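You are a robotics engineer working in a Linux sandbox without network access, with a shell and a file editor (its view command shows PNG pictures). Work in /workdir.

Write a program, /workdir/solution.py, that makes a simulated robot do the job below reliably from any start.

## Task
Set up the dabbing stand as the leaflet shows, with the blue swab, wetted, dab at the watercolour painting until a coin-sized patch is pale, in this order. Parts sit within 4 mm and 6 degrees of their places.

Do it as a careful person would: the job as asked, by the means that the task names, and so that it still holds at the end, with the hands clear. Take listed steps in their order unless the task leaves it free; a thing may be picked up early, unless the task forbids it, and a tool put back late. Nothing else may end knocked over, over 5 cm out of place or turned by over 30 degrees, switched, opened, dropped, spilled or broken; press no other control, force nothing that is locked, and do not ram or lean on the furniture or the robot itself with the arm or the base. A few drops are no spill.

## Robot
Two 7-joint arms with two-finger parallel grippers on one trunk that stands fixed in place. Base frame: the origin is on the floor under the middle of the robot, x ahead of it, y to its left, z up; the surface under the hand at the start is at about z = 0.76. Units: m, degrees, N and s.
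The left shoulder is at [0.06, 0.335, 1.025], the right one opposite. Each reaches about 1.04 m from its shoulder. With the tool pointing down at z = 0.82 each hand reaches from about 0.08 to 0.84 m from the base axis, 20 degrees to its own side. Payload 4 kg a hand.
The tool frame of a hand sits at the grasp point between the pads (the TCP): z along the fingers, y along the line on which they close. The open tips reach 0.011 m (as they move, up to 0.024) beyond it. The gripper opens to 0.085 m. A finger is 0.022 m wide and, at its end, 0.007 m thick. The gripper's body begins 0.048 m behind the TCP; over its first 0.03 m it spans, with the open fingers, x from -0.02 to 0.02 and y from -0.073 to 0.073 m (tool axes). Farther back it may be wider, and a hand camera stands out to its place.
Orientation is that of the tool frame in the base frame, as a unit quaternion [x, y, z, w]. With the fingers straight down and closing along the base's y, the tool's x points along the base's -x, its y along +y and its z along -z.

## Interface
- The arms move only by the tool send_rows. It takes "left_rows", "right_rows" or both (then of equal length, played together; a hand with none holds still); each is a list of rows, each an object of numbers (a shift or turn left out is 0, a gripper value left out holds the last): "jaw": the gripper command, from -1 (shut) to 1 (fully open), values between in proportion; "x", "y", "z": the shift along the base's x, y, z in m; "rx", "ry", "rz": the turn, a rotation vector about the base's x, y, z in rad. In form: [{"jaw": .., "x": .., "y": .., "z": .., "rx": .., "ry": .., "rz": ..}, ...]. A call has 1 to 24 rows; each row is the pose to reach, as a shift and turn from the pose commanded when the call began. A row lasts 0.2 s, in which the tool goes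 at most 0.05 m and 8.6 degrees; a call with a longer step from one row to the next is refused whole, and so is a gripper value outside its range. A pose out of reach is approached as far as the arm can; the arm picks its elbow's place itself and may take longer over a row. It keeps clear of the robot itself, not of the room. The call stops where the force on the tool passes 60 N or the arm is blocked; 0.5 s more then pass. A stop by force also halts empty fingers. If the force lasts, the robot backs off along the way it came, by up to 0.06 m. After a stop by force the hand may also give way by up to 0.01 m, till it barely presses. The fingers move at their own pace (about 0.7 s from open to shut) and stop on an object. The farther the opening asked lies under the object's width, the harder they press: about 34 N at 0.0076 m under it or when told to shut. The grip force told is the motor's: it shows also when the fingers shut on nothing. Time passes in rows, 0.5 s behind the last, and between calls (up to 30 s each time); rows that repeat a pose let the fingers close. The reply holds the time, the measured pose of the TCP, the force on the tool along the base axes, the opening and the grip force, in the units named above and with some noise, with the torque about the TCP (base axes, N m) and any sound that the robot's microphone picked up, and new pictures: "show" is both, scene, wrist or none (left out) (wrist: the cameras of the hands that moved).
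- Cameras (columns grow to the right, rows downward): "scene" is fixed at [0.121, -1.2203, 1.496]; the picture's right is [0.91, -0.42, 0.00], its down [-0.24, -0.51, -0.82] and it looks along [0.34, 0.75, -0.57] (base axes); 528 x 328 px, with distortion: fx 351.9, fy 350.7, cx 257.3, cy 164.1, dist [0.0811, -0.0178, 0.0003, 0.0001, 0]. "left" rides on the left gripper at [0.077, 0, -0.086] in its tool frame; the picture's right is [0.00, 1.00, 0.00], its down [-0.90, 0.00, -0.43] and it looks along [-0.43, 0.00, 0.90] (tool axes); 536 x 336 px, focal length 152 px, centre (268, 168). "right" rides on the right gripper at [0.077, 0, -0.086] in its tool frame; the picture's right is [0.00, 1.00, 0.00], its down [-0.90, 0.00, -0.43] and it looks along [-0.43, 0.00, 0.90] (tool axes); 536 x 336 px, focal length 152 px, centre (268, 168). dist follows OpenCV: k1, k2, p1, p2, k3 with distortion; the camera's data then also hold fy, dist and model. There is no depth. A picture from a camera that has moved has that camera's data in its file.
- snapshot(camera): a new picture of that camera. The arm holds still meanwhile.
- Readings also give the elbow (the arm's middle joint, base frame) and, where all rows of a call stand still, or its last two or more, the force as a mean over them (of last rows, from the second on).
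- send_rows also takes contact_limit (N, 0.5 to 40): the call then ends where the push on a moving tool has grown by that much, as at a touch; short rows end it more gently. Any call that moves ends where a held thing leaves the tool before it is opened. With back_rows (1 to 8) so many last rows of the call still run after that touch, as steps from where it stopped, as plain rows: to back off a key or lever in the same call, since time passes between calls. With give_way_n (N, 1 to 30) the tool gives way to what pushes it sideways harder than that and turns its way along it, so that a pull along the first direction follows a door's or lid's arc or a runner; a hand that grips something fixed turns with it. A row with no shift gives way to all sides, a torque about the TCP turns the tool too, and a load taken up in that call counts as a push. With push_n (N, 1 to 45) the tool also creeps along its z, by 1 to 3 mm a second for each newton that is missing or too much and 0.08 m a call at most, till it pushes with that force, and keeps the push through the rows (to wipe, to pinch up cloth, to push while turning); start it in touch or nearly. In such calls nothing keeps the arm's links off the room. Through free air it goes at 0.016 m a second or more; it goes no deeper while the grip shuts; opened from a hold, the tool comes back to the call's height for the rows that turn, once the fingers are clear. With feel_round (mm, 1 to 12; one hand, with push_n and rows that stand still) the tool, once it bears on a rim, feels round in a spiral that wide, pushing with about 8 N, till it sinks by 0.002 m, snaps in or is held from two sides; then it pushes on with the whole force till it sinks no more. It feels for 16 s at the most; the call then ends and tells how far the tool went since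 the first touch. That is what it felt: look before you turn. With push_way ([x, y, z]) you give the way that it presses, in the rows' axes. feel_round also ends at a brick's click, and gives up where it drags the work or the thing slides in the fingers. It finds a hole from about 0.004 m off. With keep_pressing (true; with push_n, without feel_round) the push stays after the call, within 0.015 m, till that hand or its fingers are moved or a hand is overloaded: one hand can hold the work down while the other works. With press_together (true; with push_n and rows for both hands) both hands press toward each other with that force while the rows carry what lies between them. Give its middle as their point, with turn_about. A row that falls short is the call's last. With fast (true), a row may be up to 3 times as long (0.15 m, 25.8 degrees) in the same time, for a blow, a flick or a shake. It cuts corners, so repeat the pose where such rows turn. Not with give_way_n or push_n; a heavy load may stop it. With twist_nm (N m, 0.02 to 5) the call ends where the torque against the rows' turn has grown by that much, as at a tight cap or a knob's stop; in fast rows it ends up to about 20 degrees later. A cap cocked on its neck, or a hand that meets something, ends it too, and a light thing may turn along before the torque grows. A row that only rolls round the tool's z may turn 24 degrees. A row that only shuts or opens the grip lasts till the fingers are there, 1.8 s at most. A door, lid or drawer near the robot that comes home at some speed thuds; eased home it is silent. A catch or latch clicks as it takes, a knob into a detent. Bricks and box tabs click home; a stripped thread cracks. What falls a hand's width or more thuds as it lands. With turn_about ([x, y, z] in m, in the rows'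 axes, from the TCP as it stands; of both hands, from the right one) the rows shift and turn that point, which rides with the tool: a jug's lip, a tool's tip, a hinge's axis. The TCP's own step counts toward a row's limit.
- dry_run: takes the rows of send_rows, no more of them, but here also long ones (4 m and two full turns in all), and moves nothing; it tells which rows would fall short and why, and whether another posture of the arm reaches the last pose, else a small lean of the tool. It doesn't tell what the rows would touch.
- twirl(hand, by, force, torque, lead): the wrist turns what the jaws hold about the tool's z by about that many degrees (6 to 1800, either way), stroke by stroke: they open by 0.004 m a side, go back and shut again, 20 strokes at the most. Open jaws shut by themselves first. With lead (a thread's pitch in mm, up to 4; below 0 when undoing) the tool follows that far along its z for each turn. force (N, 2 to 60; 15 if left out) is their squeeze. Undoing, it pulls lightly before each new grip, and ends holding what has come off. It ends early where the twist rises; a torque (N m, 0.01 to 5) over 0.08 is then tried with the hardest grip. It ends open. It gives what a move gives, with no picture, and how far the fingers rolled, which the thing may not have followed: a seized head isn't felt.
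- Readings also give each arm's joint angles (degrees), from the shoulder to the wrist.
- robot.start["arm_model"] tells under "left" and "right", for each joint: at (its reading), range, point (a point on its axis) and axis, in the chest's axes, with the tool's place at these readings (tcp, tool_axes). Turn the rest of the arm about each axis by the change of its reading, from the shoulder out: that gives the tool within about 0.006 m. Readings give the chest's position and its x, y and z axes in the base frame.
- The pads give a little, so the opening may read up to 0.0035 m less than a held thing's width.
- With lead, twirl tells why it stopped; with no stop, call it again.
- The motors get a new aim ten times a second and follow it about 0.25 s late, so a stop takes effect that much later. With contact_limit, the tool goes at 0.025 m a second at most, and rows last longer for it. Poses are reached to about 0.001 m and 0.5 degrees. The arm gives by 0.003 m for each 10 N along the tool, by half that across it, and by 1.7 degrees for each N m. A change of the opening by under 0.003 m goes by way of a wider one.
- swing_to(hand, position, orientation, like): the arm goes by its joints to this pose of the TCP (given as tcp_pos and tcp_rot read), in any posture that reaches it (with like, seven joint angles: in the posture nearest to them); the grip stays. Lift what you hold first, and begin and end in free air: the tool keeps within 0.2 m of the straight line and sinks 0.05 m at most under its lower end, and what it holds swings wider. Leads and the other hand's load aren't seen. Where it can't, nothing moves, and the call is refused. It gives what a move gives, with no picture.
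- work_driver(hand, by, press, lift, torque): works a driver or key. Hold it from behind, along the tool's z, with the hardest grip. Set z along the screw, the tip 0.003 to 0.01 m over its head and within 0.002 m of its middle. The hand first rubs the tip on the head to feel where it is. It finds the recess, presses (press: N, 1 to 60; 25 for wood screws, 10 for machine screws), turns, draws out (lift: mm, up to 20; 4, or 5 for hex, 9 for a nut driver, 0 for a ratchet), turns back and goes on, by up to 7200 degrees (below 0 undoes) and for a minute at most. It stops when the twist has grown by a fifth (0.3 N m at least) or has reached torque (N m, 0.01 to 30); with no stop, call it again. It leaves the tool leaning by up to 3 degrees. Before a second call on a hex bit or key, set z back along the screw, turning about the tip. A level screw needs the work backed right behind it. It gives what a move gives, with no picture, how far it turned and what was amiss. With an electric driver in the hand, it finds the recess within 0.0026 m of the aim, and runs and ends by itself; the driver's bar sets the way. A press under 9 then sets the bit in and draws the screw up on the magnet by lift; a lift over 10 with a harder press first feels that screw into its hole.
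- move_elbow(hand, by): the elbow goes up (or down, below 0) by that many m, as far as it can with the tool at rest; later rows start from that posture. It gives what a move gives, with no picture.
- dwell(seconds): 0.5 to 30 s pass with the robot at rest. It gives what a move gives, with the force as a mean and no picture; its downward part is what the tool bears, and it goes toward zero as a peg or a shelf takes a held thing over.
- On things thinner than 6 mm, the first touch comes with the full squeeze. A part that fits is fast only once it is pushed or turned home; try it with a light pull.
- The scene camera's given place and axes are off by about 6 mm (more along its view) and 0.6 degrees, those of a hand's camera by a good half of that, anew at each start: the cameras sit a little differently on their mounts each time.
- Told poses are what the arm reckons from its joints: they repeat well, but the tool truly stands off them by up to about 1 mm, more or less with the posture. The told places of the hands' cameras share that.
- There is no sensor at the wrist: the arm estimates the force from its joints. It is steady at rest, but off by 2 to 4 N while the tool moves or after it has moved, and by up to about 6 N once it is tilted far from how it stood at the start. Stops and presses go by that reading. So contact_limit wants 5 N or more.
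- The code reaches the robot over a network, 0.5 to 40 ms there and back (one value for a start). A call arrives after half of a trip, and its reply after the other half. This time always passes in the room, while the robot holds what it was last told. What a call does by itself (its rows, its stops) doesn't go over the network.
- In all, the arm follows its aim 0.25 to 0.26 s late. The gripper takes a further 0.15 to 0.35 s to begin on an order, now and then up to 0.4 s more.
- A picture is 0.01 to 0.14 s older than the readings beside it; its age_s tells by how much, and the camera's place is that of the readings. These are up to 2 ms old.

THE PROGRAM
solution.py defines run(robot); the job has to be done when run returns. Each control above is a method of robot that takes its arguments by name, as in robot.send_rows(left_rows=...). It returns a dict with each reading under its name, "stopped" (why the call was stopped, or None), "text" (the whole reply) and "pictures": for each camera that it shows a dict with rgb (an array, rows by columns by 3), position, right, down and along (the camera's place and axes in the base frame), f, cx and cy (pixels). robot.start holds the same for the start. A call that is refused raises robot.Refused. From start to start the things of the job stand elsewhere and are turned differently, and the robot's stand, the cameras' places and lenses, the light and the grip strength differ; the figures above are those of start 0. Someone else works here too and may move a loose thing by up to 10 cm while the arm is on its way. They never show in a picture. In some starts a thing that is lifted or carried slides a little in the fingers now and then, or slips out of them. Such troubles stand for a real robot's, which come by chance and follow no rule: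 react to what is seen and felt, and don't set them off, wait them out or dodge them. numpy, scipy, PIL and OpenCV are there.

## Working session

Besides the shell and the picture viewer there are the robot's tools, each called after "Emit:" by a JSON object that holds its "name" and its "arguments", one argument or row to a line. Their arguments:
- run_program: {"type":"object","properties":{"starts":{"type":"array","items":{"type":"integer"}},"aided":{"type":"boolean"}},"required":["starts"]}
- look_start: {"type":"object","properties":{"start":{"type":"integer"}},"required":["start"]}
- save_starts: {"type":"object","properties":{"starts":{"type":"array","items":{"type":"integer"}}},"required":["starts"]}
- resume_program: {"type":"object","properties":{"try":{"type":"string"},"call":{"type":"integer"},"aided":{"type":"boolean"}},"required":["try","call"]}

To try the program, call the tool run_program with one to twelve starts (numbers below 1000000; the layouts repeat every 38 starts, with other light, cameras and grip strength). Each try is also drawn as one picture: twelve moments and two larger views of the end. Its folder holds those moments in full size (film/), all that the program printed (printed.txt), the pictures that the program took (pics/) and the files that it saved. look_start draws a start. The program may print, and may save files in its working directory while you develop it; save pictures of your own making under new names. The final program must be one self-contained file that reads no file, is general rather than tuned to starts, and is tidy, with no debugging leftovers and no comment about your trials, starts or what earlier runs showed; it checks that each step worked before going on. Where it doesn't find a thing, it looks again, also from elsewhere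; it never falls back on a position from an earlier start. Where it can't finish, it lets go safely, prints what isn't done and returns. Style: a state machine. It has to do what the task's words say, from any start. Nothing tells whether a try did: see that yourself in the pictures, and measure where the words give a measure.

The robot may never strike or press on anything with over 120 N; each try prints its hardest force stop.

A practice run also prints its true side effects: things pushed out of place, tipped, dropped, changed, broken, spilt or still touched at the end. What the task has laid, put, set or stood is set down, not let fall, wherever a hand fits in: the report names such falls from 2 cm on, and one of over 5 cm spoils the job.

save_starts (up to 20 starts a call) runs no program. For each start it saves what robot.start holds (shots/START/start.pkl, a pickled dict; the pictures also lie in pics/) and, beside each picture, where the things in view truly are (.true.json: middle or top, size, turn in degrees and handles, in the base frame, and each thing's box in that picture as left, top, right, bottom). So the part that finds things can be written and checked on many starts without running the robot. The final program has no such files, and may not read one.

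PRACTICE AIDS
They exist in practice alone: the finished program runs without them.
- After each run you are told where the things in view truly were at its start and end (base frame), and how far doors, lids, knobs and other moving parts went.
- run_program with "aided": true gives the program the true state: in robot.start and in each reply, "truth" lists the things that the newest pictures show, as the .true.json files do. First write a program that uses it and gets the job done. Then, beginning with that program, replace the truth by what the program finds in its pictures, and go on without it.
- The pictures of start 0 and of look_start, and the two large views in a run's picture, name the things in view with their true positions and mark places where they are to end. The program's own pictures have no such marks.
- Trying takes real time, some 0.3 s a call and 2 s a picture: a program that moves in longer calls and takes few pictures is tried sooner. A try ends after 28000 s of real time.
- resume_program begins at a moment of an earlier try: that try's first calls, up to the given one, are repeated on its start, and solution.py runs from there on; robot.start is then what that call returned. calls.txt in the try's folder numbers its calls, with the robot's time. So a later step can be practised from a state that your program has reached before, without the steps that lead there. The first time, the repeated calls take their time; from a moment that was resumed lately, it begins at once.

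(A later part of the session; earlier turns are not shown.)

```bash
cd /workdir/dev; cat vis.py
```

```text
"""Sets up the dabbing stand, then dabs a coin-sized patch of the painting pale with the wet blue swab."""
import copy
import itertools
import math
from collections import Counter
from dataclasses import dataclass, replace
from typing import Callable

import cv2
import numpy as np
from scipy.optimize import least_squares
from scipy.spatial.transform import Rotation

UP = np.array([0.0, 0.0, 1.0])
TABLE = 0.76


class Setback(Exception):
    """A step did not work out; the job decides anew what to do."""


# ---------------------------------------------------------------- geometry

def turn(vector):
    return Rotation.from_rotvec(vector).as_matrix()


def about_z(degrees):
    cos, sin = math.cos(math.radians(degrees)), math.sin(math.radians(degrees))
    return np.array([[cos, -sin, 0.0], [sin, cos, 0.0], [0.0, 0.0, 1.0]])


def heading(degrees):
    return about_z(degrees)[:, 0]


def at_height(place, z):
    return np.array([place[0], place[1], z])


def apart(one, other):
    return math.hypot(one[0] - other[0], one[1] - other[1])


def wrapped(angle, period):
    return (angle + period / 2) % period - period / 2


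def unit(vectors):
    return vectors / np.linalg.norm(vectors, axis=-1, keepdims=True)


def ramp(value, low, high):
    return np.clip((value - low) / (high - low), 0, 1)


def box_corners(xs, ys, zs):
    return np.array([(x, y, z) for x in xs for y in ys for z in zs])


def square(reach, cell):
    """A level grid of points round the origin, with x down its rows and y along them."""
    steps = np.arange(-round(reach / cell), round(reach / cell) + 1) * cell
    return np.stack(np.meshgrid(steps, steps, [0.0], indexing="ij"), -1)[:, :, 0]


def circle(radius, count, middle=(0, 0)):
    """Points of a level outline, each with its outward normal."""
    normals = np.array([heading(360 * k / count) for k in range(count)])
    return np.hstack([normals * radius + [*middle, 0], normals])


def rectangle(length, width, gap, middle=(0, 0)):
    points = []
    for quarter in range(4):
        normal, along = heading(90 * quarter), heading(90 * quarter + 90)
        out, side = (width / 2, length / 2) if quarter % 2 else (length / 2, width / 2)
        for share in np.linspace(-1, 1, round(2 * side / gap)):
            points.append(np.r_[normal * out + along * share * (side - 0.003) + [*middle, 0], normal])
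    return np.array(points)


def hole(outline):
    return outline * [1, 1, 1, -1, -1, -1]


def tip_reach(opening):
    """How far the fingertips reach beyond the TCP."""
    return 0.024 - 0.013 * (max(opening, 0.0) / 0.085) ** 2.5


# ---------------------------------------------------------------- what the things look like

GRIPPER_BLUE = 0.96     # of the gripper's black, as a share of its green


def tints(rgb):
    """Red and blue against green, as log ratios."""
    logs = np.log(np.maximum(rgb, 0) + 0.02)
    return logs[..., 0] - logs[..., 1], logs[..., 2] - logs[..., 1]


def saturation(rgb):
    return 1 - rgb.min(-1) / np.maximum(rgb.max(-1), 0.02)


def pink(rgb):
    warm, cool = tints(rgb)
    return ramp(warm, 0.05, 0.2) * ramp(warm, 0.7, 0.55) * ramp(cool, -0.05, 0.05) * ramp(rgb[..., 0], 0.3, 0.55)


def black(rgb):
    return ramp(rgb.max(-1), 0.32, 0.12)


def yellow(rgb):
    warm, cool = tints(rgb)
    return ramp(warm, 0.55, 0.3) * ramp(cool, -0.2, -0.5) * ramp(rgb[..., 1], 0.15, 0.4)


def blue(rgb):
    warm, cool = tints(rgb)
    return ramp(cool - warm, 0.1, 0.6) * ramp(rgb[..., 2], 0.1, 0.35)


def stone(rgb):
    return ramp(abs(tints(rgb)[0]), 0.45, 0.2) * np.minimum(rgb[..., 1] + 0.1, 1)


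def painted(rgb):
    return ramp(saturation(rgb), 0.2, 0.4) * ramp(rgb.max(-1), 0.6, 0.75)


def mix(*shares):
    return lambda rgb: rgb @ np.float32(shares)


def bright_pink(rgb):
    return np.maximum(mix(1, -1.8, 1)(rgb), 0) * rgb[..., 2]


def stick_blue(rgb):
    return mix(-0.7, -0.7, 1)(rgb)


def bluish(rgb, around):
    """How blue a thin line is, allowing for the red that bleeds into it from around."""
    cool = mix(-1, 0, 1)
    return ramp(cool(rgb) - 0.5 * np.minimum(cool(around), 0), -0.05, 0.08)


def dim_light(rgb):
    """Brightness that levels off early, so that only the edges of black count."""
    return 0.3 * np.tanh(rgb.mean(-1) / 0.25)


@dataclass(frozen=True, eq=False)
class Thing:
    """A thing, known by its top face. Its pose is that face's middle and turn: x, y, z, degrees."""
    name: str
    size: tuple
    colour: Callable            # from 0 to 1: how much a pixel looks like the thing
    least_score: float
    tone: Callable = None       # a measure of a pixel that falls along the outline's normals
    outline: np.ndarray = None
    shape: str = "box"          # as its colour shows from above: box, disc or ring
    grip_depth: float = 0.0
    plain: bool = False         # its sides look like its top, so that only the silhouette shows

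    @property
    def height(self):
        return self.size[2]

    @property
    def is_round(self):
        return self.shape != "box"

    def bulk(self, pose):
        """Points whose hull holds the thing."""
        if self.is_round:
            rim = circle(self.size[0] / 2, 12)[:, :3]
            points = np.vstack([rim, rim - UP * self.height])
        else:
            points = box_corners((-0.5, 0.5), (-0.5, 0.5), (-1, 0)) * self.size
        return pose[:3] + points @ about_z(pose[3]).T

    def beyond(self, local):
        """How far these points of the thing's own frame lie outside it, seen from above."""
        if self.is_round:
            return np.linalg.norm(local[..., :2], axis=-1) - self.size[0] / 2
        return np.maximum(abs(local[..., 0]) - self.size[0] / 2, abs(local[..., 1]) - self.size[1] / 2)

    def cocked(self, way):
        """The thing as it stands with one side on a rim: its top rises toward that bearing of its own frame."""
        outline = self.outline.copy()
        outline[:, 2] = COCKED * outline[:, :3] @ heading(way)
        return replace(self, outline=outline)

    def stencils(self, cell, yaw):
        """Where the thing's colour shows, then the halves of its surround, where it should not."""
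        local = square(math.hypot(*self.size[:2]) / 2 + 0.02, cell) @ about_z(yaw)
        beyond = self.beyond(local)
        inside, around = beyond < -0.002, (beyond > 0.003) & (beyond < 0.015)
        if self.shape == "ring":
            inside, around = abs(beyond + 0.002) < 0.002, (around & (beyond < 0.009)) | (beyond < -0.009)
        halves = [around & (side * local[..., axis] > 0) for axis in (0, 1) for side in (-1, 1)]
        return np.float32([inside, *halves])


BLOCK = Thing("pink block", (0.060, 0.036, 0.028), pink, 0.45, bright_pink,
              rectangle(0.060, 0.036, 0.003), "box", 0.015)
POT = Thing("black pot", (0.034, 0.034, 0.040), black, 0.33, dim_light,
            hole(circle(0.014, 40)), "disc", 0.023)
YELLOW_CUP = Thing("yellow cup", (0.052, 0.052, 0.044), yellow, 0.3, mix(0.5, 0.6, -0.5),
                   hole(circle(0.023, 56)), "ring", 0.027)
BLUE_CUP = Thing("blue cup", (0.052, 0.052, 0.044), blue, 0.22, mix(-0.3, 0, 1),
                 hole(circle(0.023, 56)), "ring", 0.027)

# The leaflet's steps in their order, each with the part's recess in the stand's frame.
SEATS = {BLOCK: (0.0, 0.027), POT: (0.0, -0.028), YELLOW_CUP: (-0.085, 0.0), BLUE_CUP: (0.085, 0.0)}
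SEAT_DEPTH = 0.012
COCKED = 0.19       # the slope of a part that is wedged in its recess or has one side on the rim

STAND = Thing("stand", (0.244, 0.112, 0.024), stone, 0.35, mix(0, 0.5, 0.5), np.vstack([
    rectangle(0.244, 0.112, 0.005),
    hole(rectangle(0.062, 0.038, 0.005, SEATS[BLOCK])),
    hole(circle(0.018, 22, SEATS[POT])),
    hole(circle(0.027, 32, SEATS[YELLOW_CUP])),
    hole(circle(0.027, 32, SEATS[BLUE_CUP]))]))
HOLDER = Thing("swab holder", (0.044, 0.044, 0.024), stone, 0.25, mix(-0.3, 0.5, 0.5), rectangle(0.044, 0.044, 0.003),
               plain=True)
SWAB = Thing("swab", (0.005, 0.005, 0.074), blue, 0.3)
PAINTING = Thing("painting", (0.171, 0.122, 0.001), painted, 0.5)

STICK, STICK_LENGTH = 0.0026, 0.044     # of the swab's blue stick, between its cotton ends
HOLE_DEPTH = 0.018      # of the swab holder
SWAB_PIVOT = 0.0065     # a swab leans in that hole about the point this far over its foot


# ---------------------------------------------------------------- seeing

def white_balance(picture):
    """Gains that take a yellow or blue cast out of a hand's camera, judged by the gripper at the picture's foot."""
    middle = round(picture["cx"])
    _, green, blue_level = np.float32(picture["rgb"])[-30:, middle - 32:middle + 32].mean((0, 1))
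    return np.float32([1, 1, np.clip(GRIPPER_BLUE * green / blue_level, 0.9, 1.3)])


class View:
    """A hand camera's picture. The mount holds that camera's shift and turn from its told place."""

    def __init__(self, reply, hand, mount, balance):
        picture = reply["pictures"][hand]
        self.told_place = np.array(picture["position"], float)
        self.told_axes = np.array([picture[axis] for axis in ("right", "down", "along")], float).T
        self.focal = picture["f"]
        self.middle = np.array([picture["cx"], picture["cy"]], float) - 0.5
        self.set_mount(mount)
        rgb = np.minimum(np.float32(picture["rgb"]) * balance, 255)
        self.free = np.ones(rgb.shape[:2], np.uint8)
        tool = Rotation.from_quat(reply[hand + "_tcp_rot"]).as_matrix()
        for piece in self.gripper_pieces(reply[hand + "_grip_width"]):
            self.hide(reply[hand + "_tcp_pos"] + piece @ tool.T, 1)
        self.rgb = rgb / np.clip(np.percentile(rgb[self.free > 0].max(-1), 92), 140, 255)

    @staticmethod
    def gripper_pieces(opening):
        half, tip = opening / 2, tip_reach(opening)
        yield box_corners((-0.03, 0.018), (-0.04, 0.04), (-0.075, -0.052))
        for side in (-1, 1):
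            yield box_corners((-0.011, 0.011), (side * half, side * (half + 0.008)), (tip - 0.04, tip))
            yield np.vstack([
                box_corners((-0.014, 0.014), (side * (half + 0.005), side * (half + 0.014)), (tip - 0.022,)),
                box_corners((-0.02, 0.02), (side * (half + 0.005), side * (half + 0.03)), (tip - 0.045,)),
                box_corners((-0.02, 0.02), (side * 0.012, side * (0.05 + half / 2)), (-0.075,))])

    def set_mount(self, mount):
        self.place = self.told_place + self.told_axes @ mount[:3]
        self.axes = self.told_axes @ turn(mount[3:])

    def project(self, points):
        local = (points - self.place) @ self.axes
        return self.middle + self.focal * local[..., :2] / np.maximum(local[..., 2:], 0.005)

    def behind(self, points, z):
        """Where the lines of sight to these points pass that height."""
        rays = points - self.place
        return self.place + rays * (z - self.place[2]) / rays[..., 2:]

    def hide(self, points, margin):
        hull = cv2.convexHull(np.clip(self.project(points), -4000, 4000).round().astype(np.int32))
        cv2.fillConvexPoly(self.free, hull, 0)
        cv2.polylines(self.free, [hull], True, 0, 2 * margin + 1)

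    def without(self, bulks):
        """The same view, less what these bodies cover."""
        view = copy.copy(self)
        view.free = self.free.copy()
        for points in bulks:
            view.hide(points, 2)
        return view

    @staticmethod
    def sample(image, pixels, how=cv2.INTER_LINEAR):
        pixels = pixels.astype(np.float32)
        return cv2.remap(image, pixels[..., 0], pixels[..., 1], how, borderValue=0)

    def colours(self, places):
        """The colours at a grid of places, and which of them are in sight."""
        pixels = self.project(places)
        return self.sample(self.rgb, pixels), self.sample(self.free, pixels, cv2.INTER_NEAREST) > 0


def search(view, thing, near, reach, most=5):
    """A few rough poses where the thing's colour and shape show, each after its score, best first."""
    cell, yaw_step = (0.006, 6) if thing.size[0] > 0.1 else (0.002, 15)
    places = at_height(near, TABLE + thing.height) + square(reach + thing.size[0], cell)
    rgb, seen = view.colours(places)
    seen = seen.astype(np.float32)
    colour = thing.colour(rgb).astype(np.float32) * seen
    yaws = [0] if thing.is_round else range(0, 90 if thing.size[0] == thing.size[1] else 180, yaw_step)
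    scores = []
    for yaw in yaws:
        means, in_sight = [], True
        for stencil, needed in zip(thing.stencils(cell, yaw), (0.7, 0.3, 0.3, 0.3, 0.3)):
            weight = cv2.filter2D(seen, -1, stencil, borderType=cv2.BORDER_CONSTANT)
            means.append(cv2.filter2D(colour, -1, stencil, borderType=cv2.BORDER_CONSTANT) / np.maximum(weight, 1))
            in_sight = in_sight & (weight > needed * stencil.sum())
        scores.append((means[0] - np.max(means[1:], 0)) * in_sight)
    best = np.max(scores, 0) * (np.linalg.norm(places[..., :2] - near[:2], axis=-1) <= reach)
    found = []
    while len(found) < most and best.max() > thing.least_score:
        peak = np.unravel_index(best.argmax(), best.shape)
        found.append((float(best[peak]), np.r_[places[peak], yaws[int(np.argmax([s[peak] for s in scores]))]]))
        best = best * (np.linalg.norm(places - places[peak], axis=-1) > thing.size[0])
    return found


def placed(points, pose):
    return points @ about_z(pose[3]).T + pose[:3]


def edges(view, thing, pose, reach):
    """The outline's points, the edges next to them, their normals, and whether they are sharp and in sight."""
    points, outward = thing.outline[:, :3], thing.outline[:, 3:]
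    if thing.plain:
        facing = (((view.place - pose[:3]) @ about_z(pose[3]) - points) * outward).sum(1) > 0
        points = points - np.outer(facing, thing.height * UP)
    pixels = view.project(placed(points, pose))
    tangents = view.project(placed(points + 1e-4 * np.cross(UP, outward), pose)) - pixels
    normals = tangents[:, ::-1] * [-1, 1] / np.maximum(np.linalg.norm(tangents, axis=1, keepdims=True), 1e-9)
    steps = np.arange(-reach - 0.75, reach + 0.76, 0.25)
    probes = pixels[:, None] + steps[None, :, None] * normals[:, None]
    tone = view.sample(thing.tone(view.rgb), probes, cv2.INTER_CUBIC)
    clear = view.sample(view.free, probes, cv2.INTER_NEAREST) > 0
    fall = (tone[:, :-4] - tone[:, 4:]) * (clear[:, :-4] & clear[:, 4:])
    peak, each = fall[:, 1:-1].argmax(1) + 1, np.arange(len(pixels))
    before, top, after = fall[each, peak - 1], fall[each, peak], fall[each, peak + 1]
    shift = steps[peak + 2] + 0.125 * (before - after) / np.minimum(before - 2 * top + after, -1e-6)
    visible = clear[:, abs(steps) <= 1.5].all(1)
    sharp = visible & (top > 0.02) & (top >= before) & (top >= after)
    return points, pixels + shift[:, None] * normals, normals, sharp, visible


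@dataclass
class Fit:
    pose: np.ndarray
    mount: np.ndarray
    match: float        # the share of the outline in sight that lies on an edge, in the worst view
    visible: float

    @property
    def good(self):
        return self.match > 0.6 and self.visible > 0.2

    @property
    def merit(self):
        return self.match * self.good


def fit(views, thing, pose, leeway, reaches=(6, 3, 1.5), mount=None):
    """Lays the thing's outline on the edges in the views.

    leeway: how far the pose may be off across, in height and in turn. reaches: how many pixels away
    edges are sought, round by round. Given a mount, it fits that too.
    """
    across, height, yaw = leeway
    start = np.r_[pose, 0.0, np.zeros(6) if mount is None else mount]
    spread = np.r_[across, across, height, 0 if thing.is_round else yaw, 0.5,
                   np.repeat([0.008, 0.015], 3) * (mount is not None)]
    free, guess = spread > 0, np.zeros(np.count_nonzero(spread))

    def unpack(unknowns):
        """The pose, the pixels by which blur shifts the edges, and the mount."""
        values = start.copy()
        values[free] += unknowns * spread[free]
        for each in views if mount is not None else ():
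            each.set_mount(values[5:])
        return values

    def misses(unknowns):
        values = unpack(unknowns)
        return [(((each.project(placed(points, values)) - pixels) * normals).sum(1) + values[4])[sharp]
                for each, (points, pixels, normals, sharp, _) in zip(views, found)]

    for reach in reaches:
        found = [edges(view, thing, unpack(guess), reach) for view in views]
        guess = least_squares(lambda unknowns: np.concatenate([*misses(unknowns), 0.4 * unknowns]), guess,
                              loss="cauchy", f_scale=max(0.3, reach / 5), max_nfev=25).x
    result = unpack(guess)
    found = [edges(view, thing, result, 3) for view in views]
    in_sight = [each[-1] for each in found]
    match = min(np.sum(abs(miss) < 0.9) / max(seen.sum(), 1) for miss, seen in zip(misses(guess), in_sight))
    return Fit(result[:4], result[5:], float(match), float(min(seen.mean() for seen in in_sight)))


def fit_rough(view, thing, pose, height=0.003, reaches=(6, 3, 1.5)):
    """The best fit from a pose that a search gave. A plain thing's colour doesn't show how it is turned."""
    guesses = [pose + [0, 0, 0, yaw] for yaw in ((0, 30, 60) if thing.plain else (0,))]
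    fits = [fit([view], thing, guess, (0.02, height, 15), reaches) for guess in guesses]
    return max(fits, key=lambda each: each.match)


def fit_part(views, part, pose, height):
    """The part's fit and, if it stands cocked, the way in which its top rises; the pose is then the squared one."""
    level = fit(views, part, pose, (0.02, height, 8))
    if 0.3 < level.match < 0.75:
        fits = {way: fit(views, part.cocked(way), level.pose, (0.02, 0.01, 8)) for way in range(0, 360, 30)}
        way, best = max(fits.items(), key=lambda each: each[1].match)
        if best.match > level.match + 0.15:
            rise = heading(best.pose[3] + way)
            best.pose[:3] += COCKED * (part.grip_depth - 0.008) * rise
            return best, rise
    return level, np.zeros(3)


def rim_pattern(view, thing, pose):
    """How the tone changes across the thing's outline, as a vector of length 1."""
    steps = np.arange(-0.0045, 0.0046, 0.0005)[:, None]
    rgb, seen = view.colours(placed(thing.outline[:, None, :3] + steps * thing.outline[:, None, 3:], pose))
    tone = thing.tone(rgb)
    change = np.tanh((tone[:, 2:] - tone[:, :-2]) / 0.1) * (seen[:, 2:] & seen[:, :-2])
    return change.ravel() / max(np.linalg.norm(change), 1e-6)


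def swab_shows(view, middles, axes):
    """For each swab with such a middle and axis: how well a thin blue line shows there, with two light ends."""
    steps = np.arange(-0.033, 0.0331, 0.002)
    points, on_stick = middles[:, None] + steps[:, None] * axes[:, None], abs(steps) < STICK_LENGTH / 2
    pixels = view.project(points)
    along = pixels[:, -1:] - pixels[:, :1]
    length = np.maximum(np.linalg.norm(along, axis=-1, keepdims=True), 1e-6)
    gap = np.maximum(0.004 * view.focal / np.linalg.norm(points - view.place, axis=-1, keepdims=True), 2.5)
    across = gap * along[..., ::-1] * [-1, 1] / length
    rgb, seen = view.colours(points)
    sides = np.array([view.sample(view.rgb, pixels + side * across) for side in (-1, 1)])
    line = np.tanh((stick_blue(rgb) - stick_blue(sides).max(0)) / 0.25) * bluish(rgb, sides.mean(0)) * seen
    ends = np.minimum(*(ramp(rgb[:, side * steps > 0.024].min(-1), 0.15, 0.4).mean(1) for side in (-1, 1)))
    stick, beyond = line[:, on_stick], np.maximum(line[:, ~on_stick], 0)
    return ((stick.mean(1) - beyond.mean(1)) * ends - 0.5 * stick.std(1)) * ramp(length.ravel(), 8, 26)


def swab_slide(view, foot):
    """How far below this place the foot of an upright, held swab is: its dark stick ends at the first light step."""
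    slides, steps = np.arange(-0.004, 0.02, 0.0005), np.arange(0.0005, 0.006, 0.0005)[:, None] * UP
    joints = foot + ((SWAB.height - STICK_LENGTH) / 2 - slides[:, None, None]) * UP
    cotton, stick = (np.log(view.colours(joints + side * steps)[0][..., 0] + 0.1).mean(1) for side in (-1, 1))
    return float(slides[np.argmax((cotton - stick) * (1 - 30 * slides))])


def likeliest_swab(views, middles, axes):
    """The score, middle and axis of the best of these swabs."""
    middles, axes = (each.reshape(-1, 3) for each in np.broadcast_arrays(middles, unit(axes)))
    scores = np.mean([swab_shows(view, middles, axes) for view in views], 0)
    best = scores.argmax()
    return float(scores[best]), middles[best], axes[best]


def standing_swab(views, floor):
    """The foot and axis of the swab that stands or leans in the hole with this floor; None if none shows."""
    axes = unit(UP + square(0.26, 0.0125))
    score, middle, axis = likeliest_swab(views, floor + SWAB_PIVOT * UP + (SWAB.height / 2 - SWAB_PIVOT) * axes, axes)
    return (middle - SWAB.height / 2 * axis, axis) if score > 0.14 else None


def sight_swab(view, near, reach):
    """The score, middle and axis of what looks most like a swab that lies, leans or stands round that place."""
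    places = at_height(near, TABLE) + square(reach, 0.0015)
    rgb, seen = view.colours(places)
    thin = cv2.morphologyEx(stick_blue(rgb), cv2.MORPH_TOPHAT, np.ones((7, 7))) * bluish(rgb, cv2.blur(rgb, (9, 9)))
    places = places.reshape(-1, 3)[np.argsort(-(thin * seen).ravel())[:1200]]
    found = []
    for pitch, yaws in ((0, range(0, 180, 5)), (30, range(0, 360, 8)), (60, range(0, 360, 15)), (90, (0,))):
        rise = math.sin(math.radians(pitch))
        middles = view.behind(places, TABLE + 0.003 + rise * SWAB.height / 2)
        found += [likeliest_swab([view], middles, math.sqrt(1 - rise ** 2) * heading(yaw) + rise * UP) for yaw in yaws]
    return max(found, key=lambda each: each[0])


def locate_swab(views, near):
    """The score, middle and axis of the swab that these views show round that place."""
    heights, found = TABLE + np.arange(0.002, 0.09, 0.001)[:, None], []
    for view in views:
        _, middle, axis = sight_swab(view, near, 0.07)
        one, other = (view.behind(middle + side * STICK_LENGTH / 2 * axis, heights) for side in (-1, 1))
        found.append(refine_swab(views, *likeliest_swab(views, (one[:, None] + other) / 2, other - one[:, None])[1:]))
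    return max(found, key=lambda each: each[0])


def refine_swab(views, middle, axis):
    """The score, middle and axis of the best of many swabs scattered ever more closely round this one."""
    chance = np.random.default_rng(0)
    for spread in (0.002, 0.001, 0.0005, 0.0003):
        shifts, bends = spread * chance.normal(size=(2, 1500, 3))
        score, middle, axis = likeliest_swab(views, middle + shifts, axis + 40 * bends)
    return score, middle, axis


def settled(axis):
    """The axis of a loose swab: one that seems nearly level lies flat, one that seems nearly upright stands."""
    return UP if abs(axis[2]) > 0.995 else unit(axis * [1, 1, abs(axis[2]) > 0.1])


def clutter(view, places, reach):
    """How much there is round each place of this grid, within about so many cells, that isn't bare table."""
    rgb, seen = view.colours(places)
    unlike = np.linalg.norm(rgb - np.median(rgb[seen], 0), axis=-1)
    return 1 - cv2.GaussianBlur(ramp(unlike, 0.25, 0.06) * seen, (0, 0), reach / 2, borderType=cv2.BORDER_CONSTANT)


def pigment(view, places):
    """How strong the paint is at these places, against the white of the paper."""
    rgb, seen = view.colours(places)
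    white = rgb.min(-1) >= np.percentile(rgb.min(-1)[seen], 93)
    return cv2.GaussianBlur(saturation(rgb / rgb[white & seen].mean(0)) * seen, (0, 0), 1)
```

```bash
cd /workdir/dev; cat motion.py; sed -n 1,400p job.py
```

```text
# ---------------------------------------------------------------- moving

WRIST = 0.31            # from the TCP back to the wrist
FREE_HEIGHT = 0.95      # from here up, the hand passes over everything in the work area
HOME_POSTURE = [-35, 32, -85, 90, 32, 90, 130]      # elbow out, every joint far from its ends


def pointing(yaw, tilt=0.0):
    """Tool axes with the fingers down, turned by yaw, and their tips swung forward by tilt."""
    return about_z(yaw) @ turn([0, -math.radians(tilt), 0]) @ np.diag([-1.0, 1.0, -1.0])


@dataclass(frozen=True)
class Stance:
    """A pose of the tool. The yaw is not wrapped, so that it tells which way round the wrist goes."""
    place: np.ndarray
    yaw: float
    tilt: float = 0.0

    @property
    def axes(self):
        return pointing(self.yaw, self.tilt)

    @property
    def wrist(self):
        return self.place - WRIST * self.axes[:, 2]

    def shifted(self, by):
        return Stance(self.place + by, self.yaw, self.tilt)

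    def at(self, z):
        return Stance(at_height(self.place, z), self.yaw, self.tilt)

    def backed(self, by):
        return self.shifted(-by * self.axes[:, 2])


def way(start, goals, step=0.048, turn_step=7.0):
    """Stances a row apart on straight lines through the goals, with soft starts and stops."""
    stances = []
    for goal in goals:
        origin = np.r_[start.place, start.yaw, start.tilt]
        change = np.r_[goal.place, goal.yaw, goal.tilt] - origin
        length = max(np.linalg.norm(change[:3]) / step, np.linalg.norm(change[3:]) / turn_step)
        speeds = np.ones(1) if length < 0.25 else np.r_[0.25, 0.7, np.ones(math.ceil(max(length - 1.9, 0))), 0.7, 0.25]
        for values in origin + np.cumsum(speeds / speeds.sum())[:, None] * change:
            stances.append(Stance(values[:3], values[3], values[4]))
        start = goal
    return stances


class Arm:
    def __init__(self, robot, hand):
        self.robot, self.hand = robot, hand
        self.side = 1 if hand == "left" else -1
        self.shoulder = np.array([0.06, 0.335 * self.side, 1.025])
        self.home = Stance(np.array([0.40, 0.22 * self.side, 1.10]), 0.0)
        self.parked = Stance(np.array([0.33, 0.58 * self.side, 1.02]), 70.0 * self.side)
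        self.mount, self.balance = np.zeros(6), white_balance(robot.start["pictures"][hand])
        self.read(robot.start)
        self.adopt(0.0)

    def read(self, reply):
        self.reply = reply
        self.tcp = np.array(reply[self.hand + "_tcp_pos"], float)
        self.tool = Rotation.from_quat(reply[self.hand + "_tcp_rot"]).as_matrix()
        self.opening = reply[self.hand + "_grip_width"]

    def adopt(self, rough_yaw):
        """Takes the measured pose for the commanded one."""
        yaw = rough_yaw + wrapped(math.degrees(math.atan2(-self.tool[0, 1], self.tool[1, 1])) - rough_yaw, 360)
        tilt = math.degrees(math.atan2(self.tool[:, 2] @ heading(yaw), -self.tool[2, 2]))
        self.aim, self.aim_axes = Stance(self.tcp.copy(), yaw, tilt), self.tool.copy()

    @property
    def lag(self):
        """By how much the tool stays behind its aim."""
        return self.aim.place - self.tcp

    def view(self):
        """The picture that came with the last move, else a new one."""
        if self.hand not in self.reply["pictures"]:
            self.reply = {**self.reply, "pictures": self.robot.snapshot(camera=self.hand)["pictures"]}
        return View(self.reply, self.hand, self.mount, self.balance)

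    def yaw_at(self, place, twist):
        """The yaw that points away from the shoulder, turned by twist the way the wrist has room."""
        return math.degrees(math.atan2(place[1] - self.shoulder[1], place[0] - self.shoulder[0])) + self.side * twist

    def twist_of(self, stance):
        return self.side * (stance.yaw - self.yaw_at(stance.place, 0))

    def stretch(self, stance):
        return float(np.linalg.norm(stance.wrist - self.shoulder))

    def within_reach(self, stance):
        """The stance, drawn in toward the shoulder if it lies too far out."""
        out = stance.wrist - self.shoulder
        share = math.sqrt(max(0.71 ** 2 - out[2] ** 2, 0.0)) / math.hypot(*out[:2])
        return stance.shifted(at_height(out, 0) * min(share - 1, 0))

    def rows(self, stances, opening=None):
        rows, rotation = [], np.zeros(3)
        for stance in stances:
            short = Rotation.from_matrix(stance.axes @ self.aim_axes.T).as_rotvec()
            rotation = short - 2 * math.pi * unit(short) if short @ rotation < -3 else short
            values = map(float, np.r_[stance.place - self.aim.place, rotation])
            rows.append(dict(zip(("x", "y", "z", "rx", "ry", "rz"), values)))
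            if opening is not None:
                rows[-1]["jaw"] = float(np.clip(opening / 0.0425 - 1, -1, 1))
        return {self.hand + "_rows": rows}

    def can_pass(self, goals):
        stances, start = [], self.aim
        for goal in goals:
            stances += [Stance((start.place + goal.place) / 2, (start.yaw + goal.yaw) / 2,
                               (start.tilt + goal.tilt) / 2), goal]
            start = goal
        try:
            return "every row is in reach" in self.robot.dry_run(**self.rows(stances))["text"]
        except self.robot.Refused:
            return False

    def follow(self, stances, opening=None, look=False, **feel):
        """Plays the stances. A call that feels its way tells whether it got through; any other has to."""
        for first in range(0, len(stances), 24):
            batch, goal = stances[first:first + 24], stances[first:first + 24][-1]
            show = "wrist" if look and first + 24 >= len(stances) else "none"
            self.read(self.robot.send_rows(**self.rows(batch, opening), show=show, **feel))
            askew = Rotation.from_matrix(self.tool @ goal.axes.T).magnitude() > math.radians(3)
            if self.reply["stopped"] or askew or np.linalg.norm(self.tcp - goal.place) > 0.004 or "push_n" in feel:
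                self.adopt((self.aim.yaw + goal.yaw) / 2)
                if feel:
                    return False
                raise Setback(self.reply["stopped"] or f"the {self.hand} hand fell short")
            self.aim, self.aim_axes = goal, goal.axes
        return True

    def go(self, *goals, step=0.048, **options):
        return self.follow(way(self.aim, goals, step), **options)

    def look(self, *goals, step=0.048, **options):
        stances = way(self.aim, goals, step)
        self.follow(stances + [stances[-1] if stances else self.aim], look=True, **options)
        return self.view()

    def grip(self, opening, look=False):
        self.follow([self.aim] * 3, opening, look, contact_limit=40)

    def risen(self):
        return self.within_reach(self.aim.at(max(self.aim.place[2], FREE_HEIGHT)))

    def withdraw(self, goal):
        """Up and to the goal, as far as the present posture allows."""
        for stance in (self.aim.at(max(self.aim.place[2], TABLE + 0.13)), self.risen(), goal):
            try:
                if np.linalg.norm(stance.place - self.aim.place) > 0.002 or stance is goal:
                    self.go(stance)
            except Setback as trouble:
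                if "left the tool" in str(trouble):
                    raise
                print(f"On the way out: {trouble}")

    def go_home(self):
        """Ends in the home posture, whichever way the joints were wound."""
        self.withdraw(self.home)
        self.read(self.robot.swing_to(hand=self.hand, position=self.home.place.tolist(), like=HOME_POSTURE,
                                      orientation=Rotation.from_matrix(self.home.axes).as_quat().tolist()))
        if np.linalg.norm(self.tcp - self.home.place) > 0.004:
            self.adopt(0.0)
            raise Setback(f"the {self.hand} hand did not get home")
        self.aim, self.aim_axes = self.home, self.home.axes


# ---------------------------------------------------------------- the job

CARRY_HEIGHT = TABLE + 0.075    # of the foot of what is carried: over the cups in the stand
FINGER_ROOM = 0.020             # by which the fingers open wider than a part

# Places to look from: x, y toward the arm's own side, z, yaw toward that side, tilt.
NEAR_LOOKOUTS = ((0.40, 0.22, 1.06, 0, 0), (0.46, 0.04, 1.06, 20, 0), (0.34, 0.42, 1.08, 45, 0))
FAR_LOOKOUTS = ((0.56, 0.20, 1.08, 0, 15), (0.56, 0.02, 1.06, 0, 15), (0.48, 0.42, 1.10, 30, 15))

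SWAB_TILT = 35.0        # the fingers slant across the swab, so that they hold its stick alone
SWAB_ROOM = 0.02        # how wide they open round it
SWAB_HOLD = np.array([-0.0114, 0.0, 0.0527])    # from its foot to the TCP, in the axes of the hand's heading
DAB_PITCH, PATCH_RADIUS = 0.00305, 0.0135
DAB_DEPTH, DAB_LIFT = 0.0005, 0.004
PALE = 0.45             # the share of the colour that has to be gone
COIN = 0.022            # the least width of the pale patch
MAP_CELL = 0.001
PEEP = 0.064            # how wide the fingers stand while the camera looks at the patch between them


def dab_rounds():
    """Seven interleaved rounds of dabs that together cover the patch evenly, as offsets from its middle."""
    rounds = [[] for _ in range(7)]
    for i in range(-6, 7):
        for j in range(-6, 7):
            offset = DAB_PITCH * (i * heading(0) + j * heading(60))
            if np.linalg.norm(offset) < PATCH_RADIUS:
                rounds[(i + 3 * j) % 7].append(offset)
    return [short_tour(offsets, PATCH_RADIUS * heading(137 * k)) for k, offsets in enumerate(rounds)]


def swab_grasp(foot, axis, yaw):
    """The stance that takes a swab with this foot and axis, and the swab's axes with x toward the fingertips."""
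    lean = math.atan2(axis @ heading(yaw), axis[2])
    axes = about_z(yaw) @ turn([0, lean, 0])
    return Stance(foot + axes @ SWAB_HOLD, yaw, SWAB_TILT - math.degrees(lean)), axes


def short_tour(points, start):
    rest, tour = list(points), [start]
    while rest:
        tour.append(rest.pop(int(np.argmin([apart(point, tour[-1]) for point in rest]))))
    return tour[1:]


@dataclass
class Load:
    """What a hand holds."""
    arm: Arm
    thing: Thing
    width: float
    taken: Stance           # where the hand closed on it
    offset: np.ndarray      # from the TCP to a part's top or the swab's foot, in the axes of the hand's heading
    tilt: float             # of the hand, at which the thing is upright
    yaw: float = 0.0        # of the hand, for setting a part in
    fit_for_dabbing: bool = False
    pattern: np.ndarray = None      # how the camera saw it at first
    slide: float = 0.0

    @property
    def is_held(self):
        return abs(self.arm.opening - self.width) < min(0.0025, self.width / 2)

    @property
    def pose(self):
        yaw = self.arm.aim.yaw
        return np.r_[self.arm.tcp + self.reach(yaw), yaw + 90 * (self.width > self.thing.size[1])]

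    def reach(self, yaw):
        return about_z(yaw) @ self.offset - self.slide * UP

    def stance_for(self, place, yaw):
        return Stance(place - self.reach(yaw), yaw, self.tilt)

    def check(self):
        if not self.is_held:
            raise Setback(f"the {self.thing.name} is no longer held")

    def watch(self, view):
        """Notes how far the thing has slid down in the fingers since they closed on it."""
        self.check()
        slides, pose = np.arange(-0.002, 0.02, 0.0005), self.pose
        if self.thing is SWAB:
            slide = swab_slide(view, pose[:3] + self.slide * UP)
            self.slide = slide if abs(slide - self.slide) > 0.003 else self.slide
            return
        likeness = [self.pattern @ rim_pattern(view, self.thing, pose + [0, 0, self.slide - each, 0])
                    for each in slides]
        if max(likeness) > 0.3:
            self.slide = slides[np.argmax(likeness)]


class Job:
    """A state machine: each state does one step, checks it, and returns the next state."""

    def __init__(self, robot):
        self.robot = robot
        self.left, self.right = Arm(robot, "left"), Arm(robot, "right")
        self.arm = None         # the arm at work; the other one is parked
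        self.ready = False
        self.where = {}         # the swab is listed only while it is lost, with the place to search round
        self.mistaken = []
        self.calibrated = set()
        self.seated = []
        self.stand_checked = False
        self.load = None
        self.overview = None    # of the table, from before a fallen swab was picked up
        self.patch = self.patch_stance = self.patch_before = None
        self.rounds = dab_rounds()
        self.touch_ups = 0
        self.paper = TABLE + PAINTING.height
        self.swab_used = self.pale = False
        self.setbacks = Counter()

    def run(self):
        state, visits = self.get_ready, Counter()
        while state:
            visits[state.__name__] += 1
            if state != self.decide and visits[state.__name__] > 40:
                state = self.give_up
            try:
                state = state()
            except (Setback, self.robot.Refused) as trouble:
                print(f"{state.__name__}: {trouble}")
                self.setbacks[state.__name__, len(self.seated)] += 1
                state = self.decide if self.failures(state) <= 9 else self.give_up

    # ---- shared steps

    def failures(self, state):
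        """How often this state has failed at the present stage of the job."""
        return self.setbacks[state.__name__, len(self.seated)]

    def use(self, arm):
        """Parks the other arm and brings this one home."""
        if self.arm not in (None, arm):
            self.arm.withdraw(self.arm.parked)
        self.arm = arm
        arm.go_home()
        return arm

    def seat(self, part, stand=None):
        stand = self.where[STAND] if stand is None else stand
        return np.r_[placed(np.r_[SEATS[part], part.height - SEAT_DEPTH], stand), stand[3]]

    def look_for(self, thing, arms, lookouts):
        """Looks from one place after the other till the thing shows."""
        for k in range(len(lookouts)):
            x, y, z, yaw, tilt = lookouts[(k + sum(other is thing for other, _ in self.mistaken)) % len(lookouts)]
            for arm in arms:
                view = self.use(arm).look(Stance(np.array([x, y * arm.side, z]), yaw * arm.side, tilt))
                self.note(view, [thing])
                if thing in self.where:
                    return
        self.mistaken.clear()
        raise Setback(f"the {thing.name} is nowhere to be seen")

    def note(self, view, things, scores=None):
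        """Keeps the best sighting of each thing within reach of the hands."""
        scores = {} if scores is None else scores
        for thing in things:
            for score, pose in search(view, thing, view.place + 0.1 * heading(0), 0.45, most=10):
                if thing is STAND:
                    result = self.fit_stand(view, pose, (0, 180))
                    score, pose = result.merit, result.pose
                elif thing is not PAINTING:
                    score *= fit_rough(view, thing, pose, reaches=(3, 1.5)).match ** 2
                far = min(apart(pose, arm.shoulder) for arm in (self.left, self.right))
                in_reach = pose[0] > 0.235 and far < (0.74 if thing in SEATS else 0.9)
                known = any(other is thing and apart(pose, place) < 0.025 for other, place in self.mistaken)
                if in_reach and not known and score > scores.get(thing, 0):
                    scores[thing], self.where[thing] = score, pose

    def forget(self, thing):
        self.mistaken.append((thing, self.where.pop(thing)))
        raise Setback(f"the {thing.name} isn't where it seemed to be")

    def fit_stand(self, view, pose, flips=(0,)):
        fits = []
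        for flip, reaches in itertools.product(flips, ((8, 4, 2, 1.5), (2, 1.5))):
            guess = pose + [0, 0, 0, flip]
            clear = view.without(part.bulk(self.seat(part, guess)) for part in self.seated)
            height = 0 if self.arm in self.calibrated else 0.003
            fits.append(fit([clear], STAND, guess, (0.02, height, 8), reaches))
        return max(fits, key=lambda result: result.match)

    def watch_stand(self, view):
        """Measures the stand anew, also where it was moved; tells how far that is from where it was."""
        known = self.where[STAND]
        result = self.fit_stand(view, known)
        if result.match < 0.8:
            others = [self.fit_stand(view, pose, (0, 180)) for _, pose in search(view, STAND, known, 0.14)]
            result = max([result] + others, key=lambda each: each.merit)
        if not result.good:
            raise Setback("the stand isn't where it was")
        self.where[STAND] = np.r_[result.pose[:2], TABLE + STAND.height, result.pose[3]]
        return apart(known, result.pose)

    def is_seat(self, part, pose):
        seat = self.seat(part)
        square_on = part.is_round or abs(wrapped(pose[3] - seat[3], 180)) < 5
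        return square_on and np.linalg.norm(pose[:3] - seat[:3]) < 0.004

    def sits(self, view, part):
        result, rise = fit_part([view], part, self.seat(part), 0.0003)
        return result.good and not rise.any() and self.is_seat(part, result.pose)

    # ---- states: getting ready

    def decide(self):
        load = self.load
        if load:
            load.arm.follow([load.arm.aim], contact_limit=40)
            if not load.is_held:
                print(f"The {load.thing.name} has left the fingers.")
                self.where[load.thing] = np.r_[at_height(load.pose, TABLE + load.thing.height), load.pose[3]]
                self.load = None
        if not self.ready:
            return self.get_ready
        if self.load and self.load.thing in SEATS:
            return self.seat_part
        if self.load and not self.load.fit_for_dabbing:
            return self.stand_swab
        if self.load:
            return self.wet_swab if self.rounds and self.stand_checked else self.return_swab
        if len(self.calibrated) < 2:
            return self.calibrate
        if len(self.seated) < len(SEATS):
            return self.pick_part
        if not self.stand_checked:
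            return self.check_stand
        if self.patch is None:
            return self.choose_patch
        if SWAB in self.where:
            return self.recover_swab
        if self.rounds:
            return self.take_swab
        return self.finish if self.pale or self.touch_ups > 3 else self.check_patch

    def get_ready(self):
        scores = {}
        for arm in (self.left, self.right):
            arm.withdraw(arm.home)
        for arm in (self.left, self.right):
            self.use(arm)
            self.note(arm.look(arm.home.at(1.06), opening=0.085), [STAND, *SEATS], scores)
        self.ready = True
        return self.decide

    def calibrate(self):
        """Finds how a hand's camera truly sits, from views of the stand with the hand turned round."""
        arm = self.left if self.right in self.calibrated else self.right
        if STAND not in self.where:
            self.look_for(STAND, (self.right, self.left), NEAR_LOOKOUTS)
        self.use(arm)
        views = []
        for twist, height, along in ((15, 0.20, 0), (15, 0.115, 0.07), (15, 0.115, -0.07), (100, 0.14, 0),
                                     (180, 0.115, 0)):
            place = at_height(placed(along * heading(0), self.where[STAND]), TABLE + height)
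            views.append(arm.look(arm.within_reach(Stance(place, arm.yaw_at(place, twist)))))
            if len(views) == 1:
                try:
                    self.watch_stand(views[0])
                except Setback:
                    self.forget(STAND)
        result = fit(views, STAND, self.where[STAND], (0.02, 0, 8), (12, 6, 3, 1.5), arm.mount)
        if result.match < 0.8:
            raise Setback("the views of the stand don't agree")
        arm.mount = result.mount
        self.where[STAND] = np.r_[result.pose[:2], TABLE + STAND.height, result.pose[3]]
        self.calibrated.add(arm)
        return self.decide

    # ---- states: setting up the stand

    def crowding(self, stance, opening, apart_from=None):
        """By how much the hand comes too near the stand and the parts."""
        half, tip = opening / 2, tip_reach(opening)
        sections = ((0.011, half, 0), (0.011, half + 0.008, 0), (0.014, half + 0.015, 0.02), (0.02, half + 0.028, 0.04),
                    (0.04, 0.04, 0.1), (0.04, 0.04, 0.14))
        points = np.vstack([box_corners((-x, 0, x), (-y, y), (tip - z,)) for x, y, z in sections]
                           + [box_corners((0.06, 0.095), (-0.02, 0.02), (-0.075,))])
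        points = stance.place + points @ stance.axes.T
        gaps = [0.012]
        for thing, pose in self.where.items():
            if thing not in (apart_from, SWAB):
                beside = thing.beyond((points - pose[:3]) @ about_z(pose[3]))
                gaps.append(np.maximum(beside, 3 * (points[:, 2] - pose[2])).min())
        return 0.012 - min(gaps)

    def grasp_stance(self, part, pose, yaw, tilt):
        quarters = 0 if part.is_round else round((yaw - pose[3]) / 90)
        width = part.size[0 if quarters % 2 else 1]
        tips = pose[:3] - UP * (part.grip_depth - 0.011 * abs(math.sin(math.radians(tilt))))
        return Stance(tips, yaw, tilt).backed(tip_reach(width)), width

    def plan_grasp(self, arm, part, pose, rise):
        """The yaw to take the part with, the yaw to set it in with, and the hand's tilt.

        On a cocked part the fingers close along the way it rises, which squares it.
        """
        def choices(target, tilt):
            for yaw in target[3] + np.arange(-720, 721, 15 if part.is_round else 90):
                stance, width = self.grasp_stance(part, target, yaw, tilt)
                if 5 <= arm.twist_of(stance) <= 230 and 0.246 < arm.stretch(stance) < 0.725:
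                    camera = stance.place + 0.077 * stance.axes[:, 0]
                    yield stance, width, (abs(arm.twist_of(stance) - 50) / 2 + 2000 * max(0.23 - camera[0], 0)
                                          + 15000 * self.crowding(stance, width + FINGER_ROOM, part))

        options = []
        for tilt in (0.0, -12.0):
            puts = list(choices(self.seat(part), tilt))
            for take, width, cost in choices(pose, tilt):
                cost += 10 * abs(tilt) + 600 * width + 300 * abs(rise @ heading(take.yaw))
                fitting = [(cost + more + abs(put.yaw - take.yaw) / 4, take, put)
                           for put, same, more in puts if same == width]
                options += sorted(fitting, key=lambda option: option[0])[:2]
        for _, take, put in sorted(options, key=lambda option: option[0])[:30]:
            carry = take.place[2] + CARRY_HEIGHT - (pose[2] - part.height)
            if arm.can_pass([take.shifted(0.06 * UP), take, take.at(carry), put.at(carry), put, put.at(carry)]):
                return take.yaw, put.yaw, take.tilt
        raise Setback(f"the {arm.hand} arm finds no way to take the {part.name} to its recess")

    def pick_part(self):
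        part = next(each for each in SEATS if each not in self.seated)
        if part not in self.where:
            self.look_for(part, (self.right, self.left), NEAR_LOOKOUTS)
        pose, seat = self.where[part], self.seat(part)
        arms = sorted((self.right, self.left), key=lambda each: max(apart(pose, each.shoulder),
                                                                    apart(seat, each.shoulder)))
        other_arm = self.failures(self.pick_part) >= 4 and apart(pose, arms[1].shoulder) < 0.72
        arm, rise = self.use(arms[other_arm]), np.zeros(3)
        for _ in range(4):
            yaw = arm.yaw_at(pose, 35)
            above = arm.look(arm.within_reach(Stance(at_height(pose, TABLE + 0.17) + 0.04 * heading(yaw), yaw)))
            pose = self.sight_part(above, part, pose)
            take_yaw, put_yaw, tilt = self.plan_grasp(arm, part, pose, rise)
            take, width = self.grasp_stance(part, pose, take_yaw, tilt)
            close = arm.look(take.at(pose[2] + 0.05), opening=width + FINGER_ROOM)
            seemed_level = not rise.any()
            result, rise = fit_part([above, close], part, pose, 0.006)
            level = not rise.any()
            if not result.good or (seemed_level and not level):
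                continue
            pose = self.where[part] = result.pose
            if level and self.is_seat(part, pose):
                return self.note_seated(part)
            take_yaw += 0 if part.is_round else wrapped(pose[3] - take_yaw, 90)
            take, width = self.grasp_stance(part, pose, take_yaw, tilt)
            if self.close_on(part, pose, level, take, width):
                self.load.yaw = put_yaw
                return self.seat_part
        return self.forget(part)

    def sight_part(self, view, part, rough):
        """The part's pose from above; notes where its neighbours stand too."""
        for other in SEATS:
            if other is not part and other not in self.seated:
                fits = [fit_rough(view, other, pose) for _, pose in search(view, other, rough, 0.13)[:2]]
                self.where.update((other, result.pose) for result in fits[::-1] if result.good)
        for pose in [pose for _, pose in search(view, part, rough, 0.13)] + [rough]:
            result = fit_rough(view, part, pose)
            if result.good:
                self.where[part] = result.pose
                return result.pose
        return self.forget(part)

    def close_on(self, part, pose, level, take, width):
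        """Comes down round the part and takes it, if it still stands there; else rises again."""
        arm = self.arm
        arm.go(take.at(pose[2] + tip_reach(width) + 0.006))
        if arm.go(take.shifted(arm.lag), step=0.005, contact_limit=10, look=True):
            result = fit([arm.view()], part, pose, (0.01, 0.0003, 8), (5, 3, 1.5))
            if not level or (result.match > 0.5 and apart(result.pose, pose) < 0.003):
                arm.grip(0.0, look=True)
                offset = (pose[:3] - arm.tcp) @ about_z(take.yaw) * [1, 0, 1]
                load = Load(arm, part, width, arm.aim, offset, take.tilt)
                if load.is_held:
                    self.load, load.pattern = load, rim_pattern(arm.view(), part, load.pose)
                    return True
                arm.grip(width + FINGER_ROOM)
        arm.go(take.at(pose[2] + 0.06))
        return False

    def seat_part(self):
        arm, load = self.arm, self.load
        part, top = load.thing, CARRY_HEIGHT + load.thing.height
        arm.go(arm.aim.at(load.stance_for(top * UP, 0).place[2]), step=0.02)
        load.check()
        for _ in range(3):
            seat = self.seat(part)
            load.yaw += 0 if part.is_round else wrapped(seat[3] - load.yaw, 90)
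            view = arm.look(load.stance_for(at_height(seat, top), load.yaw), step=0.035)
            load.watch(view)
            if self.watch_stand(view.without([part.bulk(load.pose)])) < 0.01:
                break
        seat = self.seat(part)
        load.yaw += 0 if part.is_round else wrapped(seat[3] - load.yaw, 90)
        self.lower_into(seat)
        arm.grip(load.width + 0.012)
```

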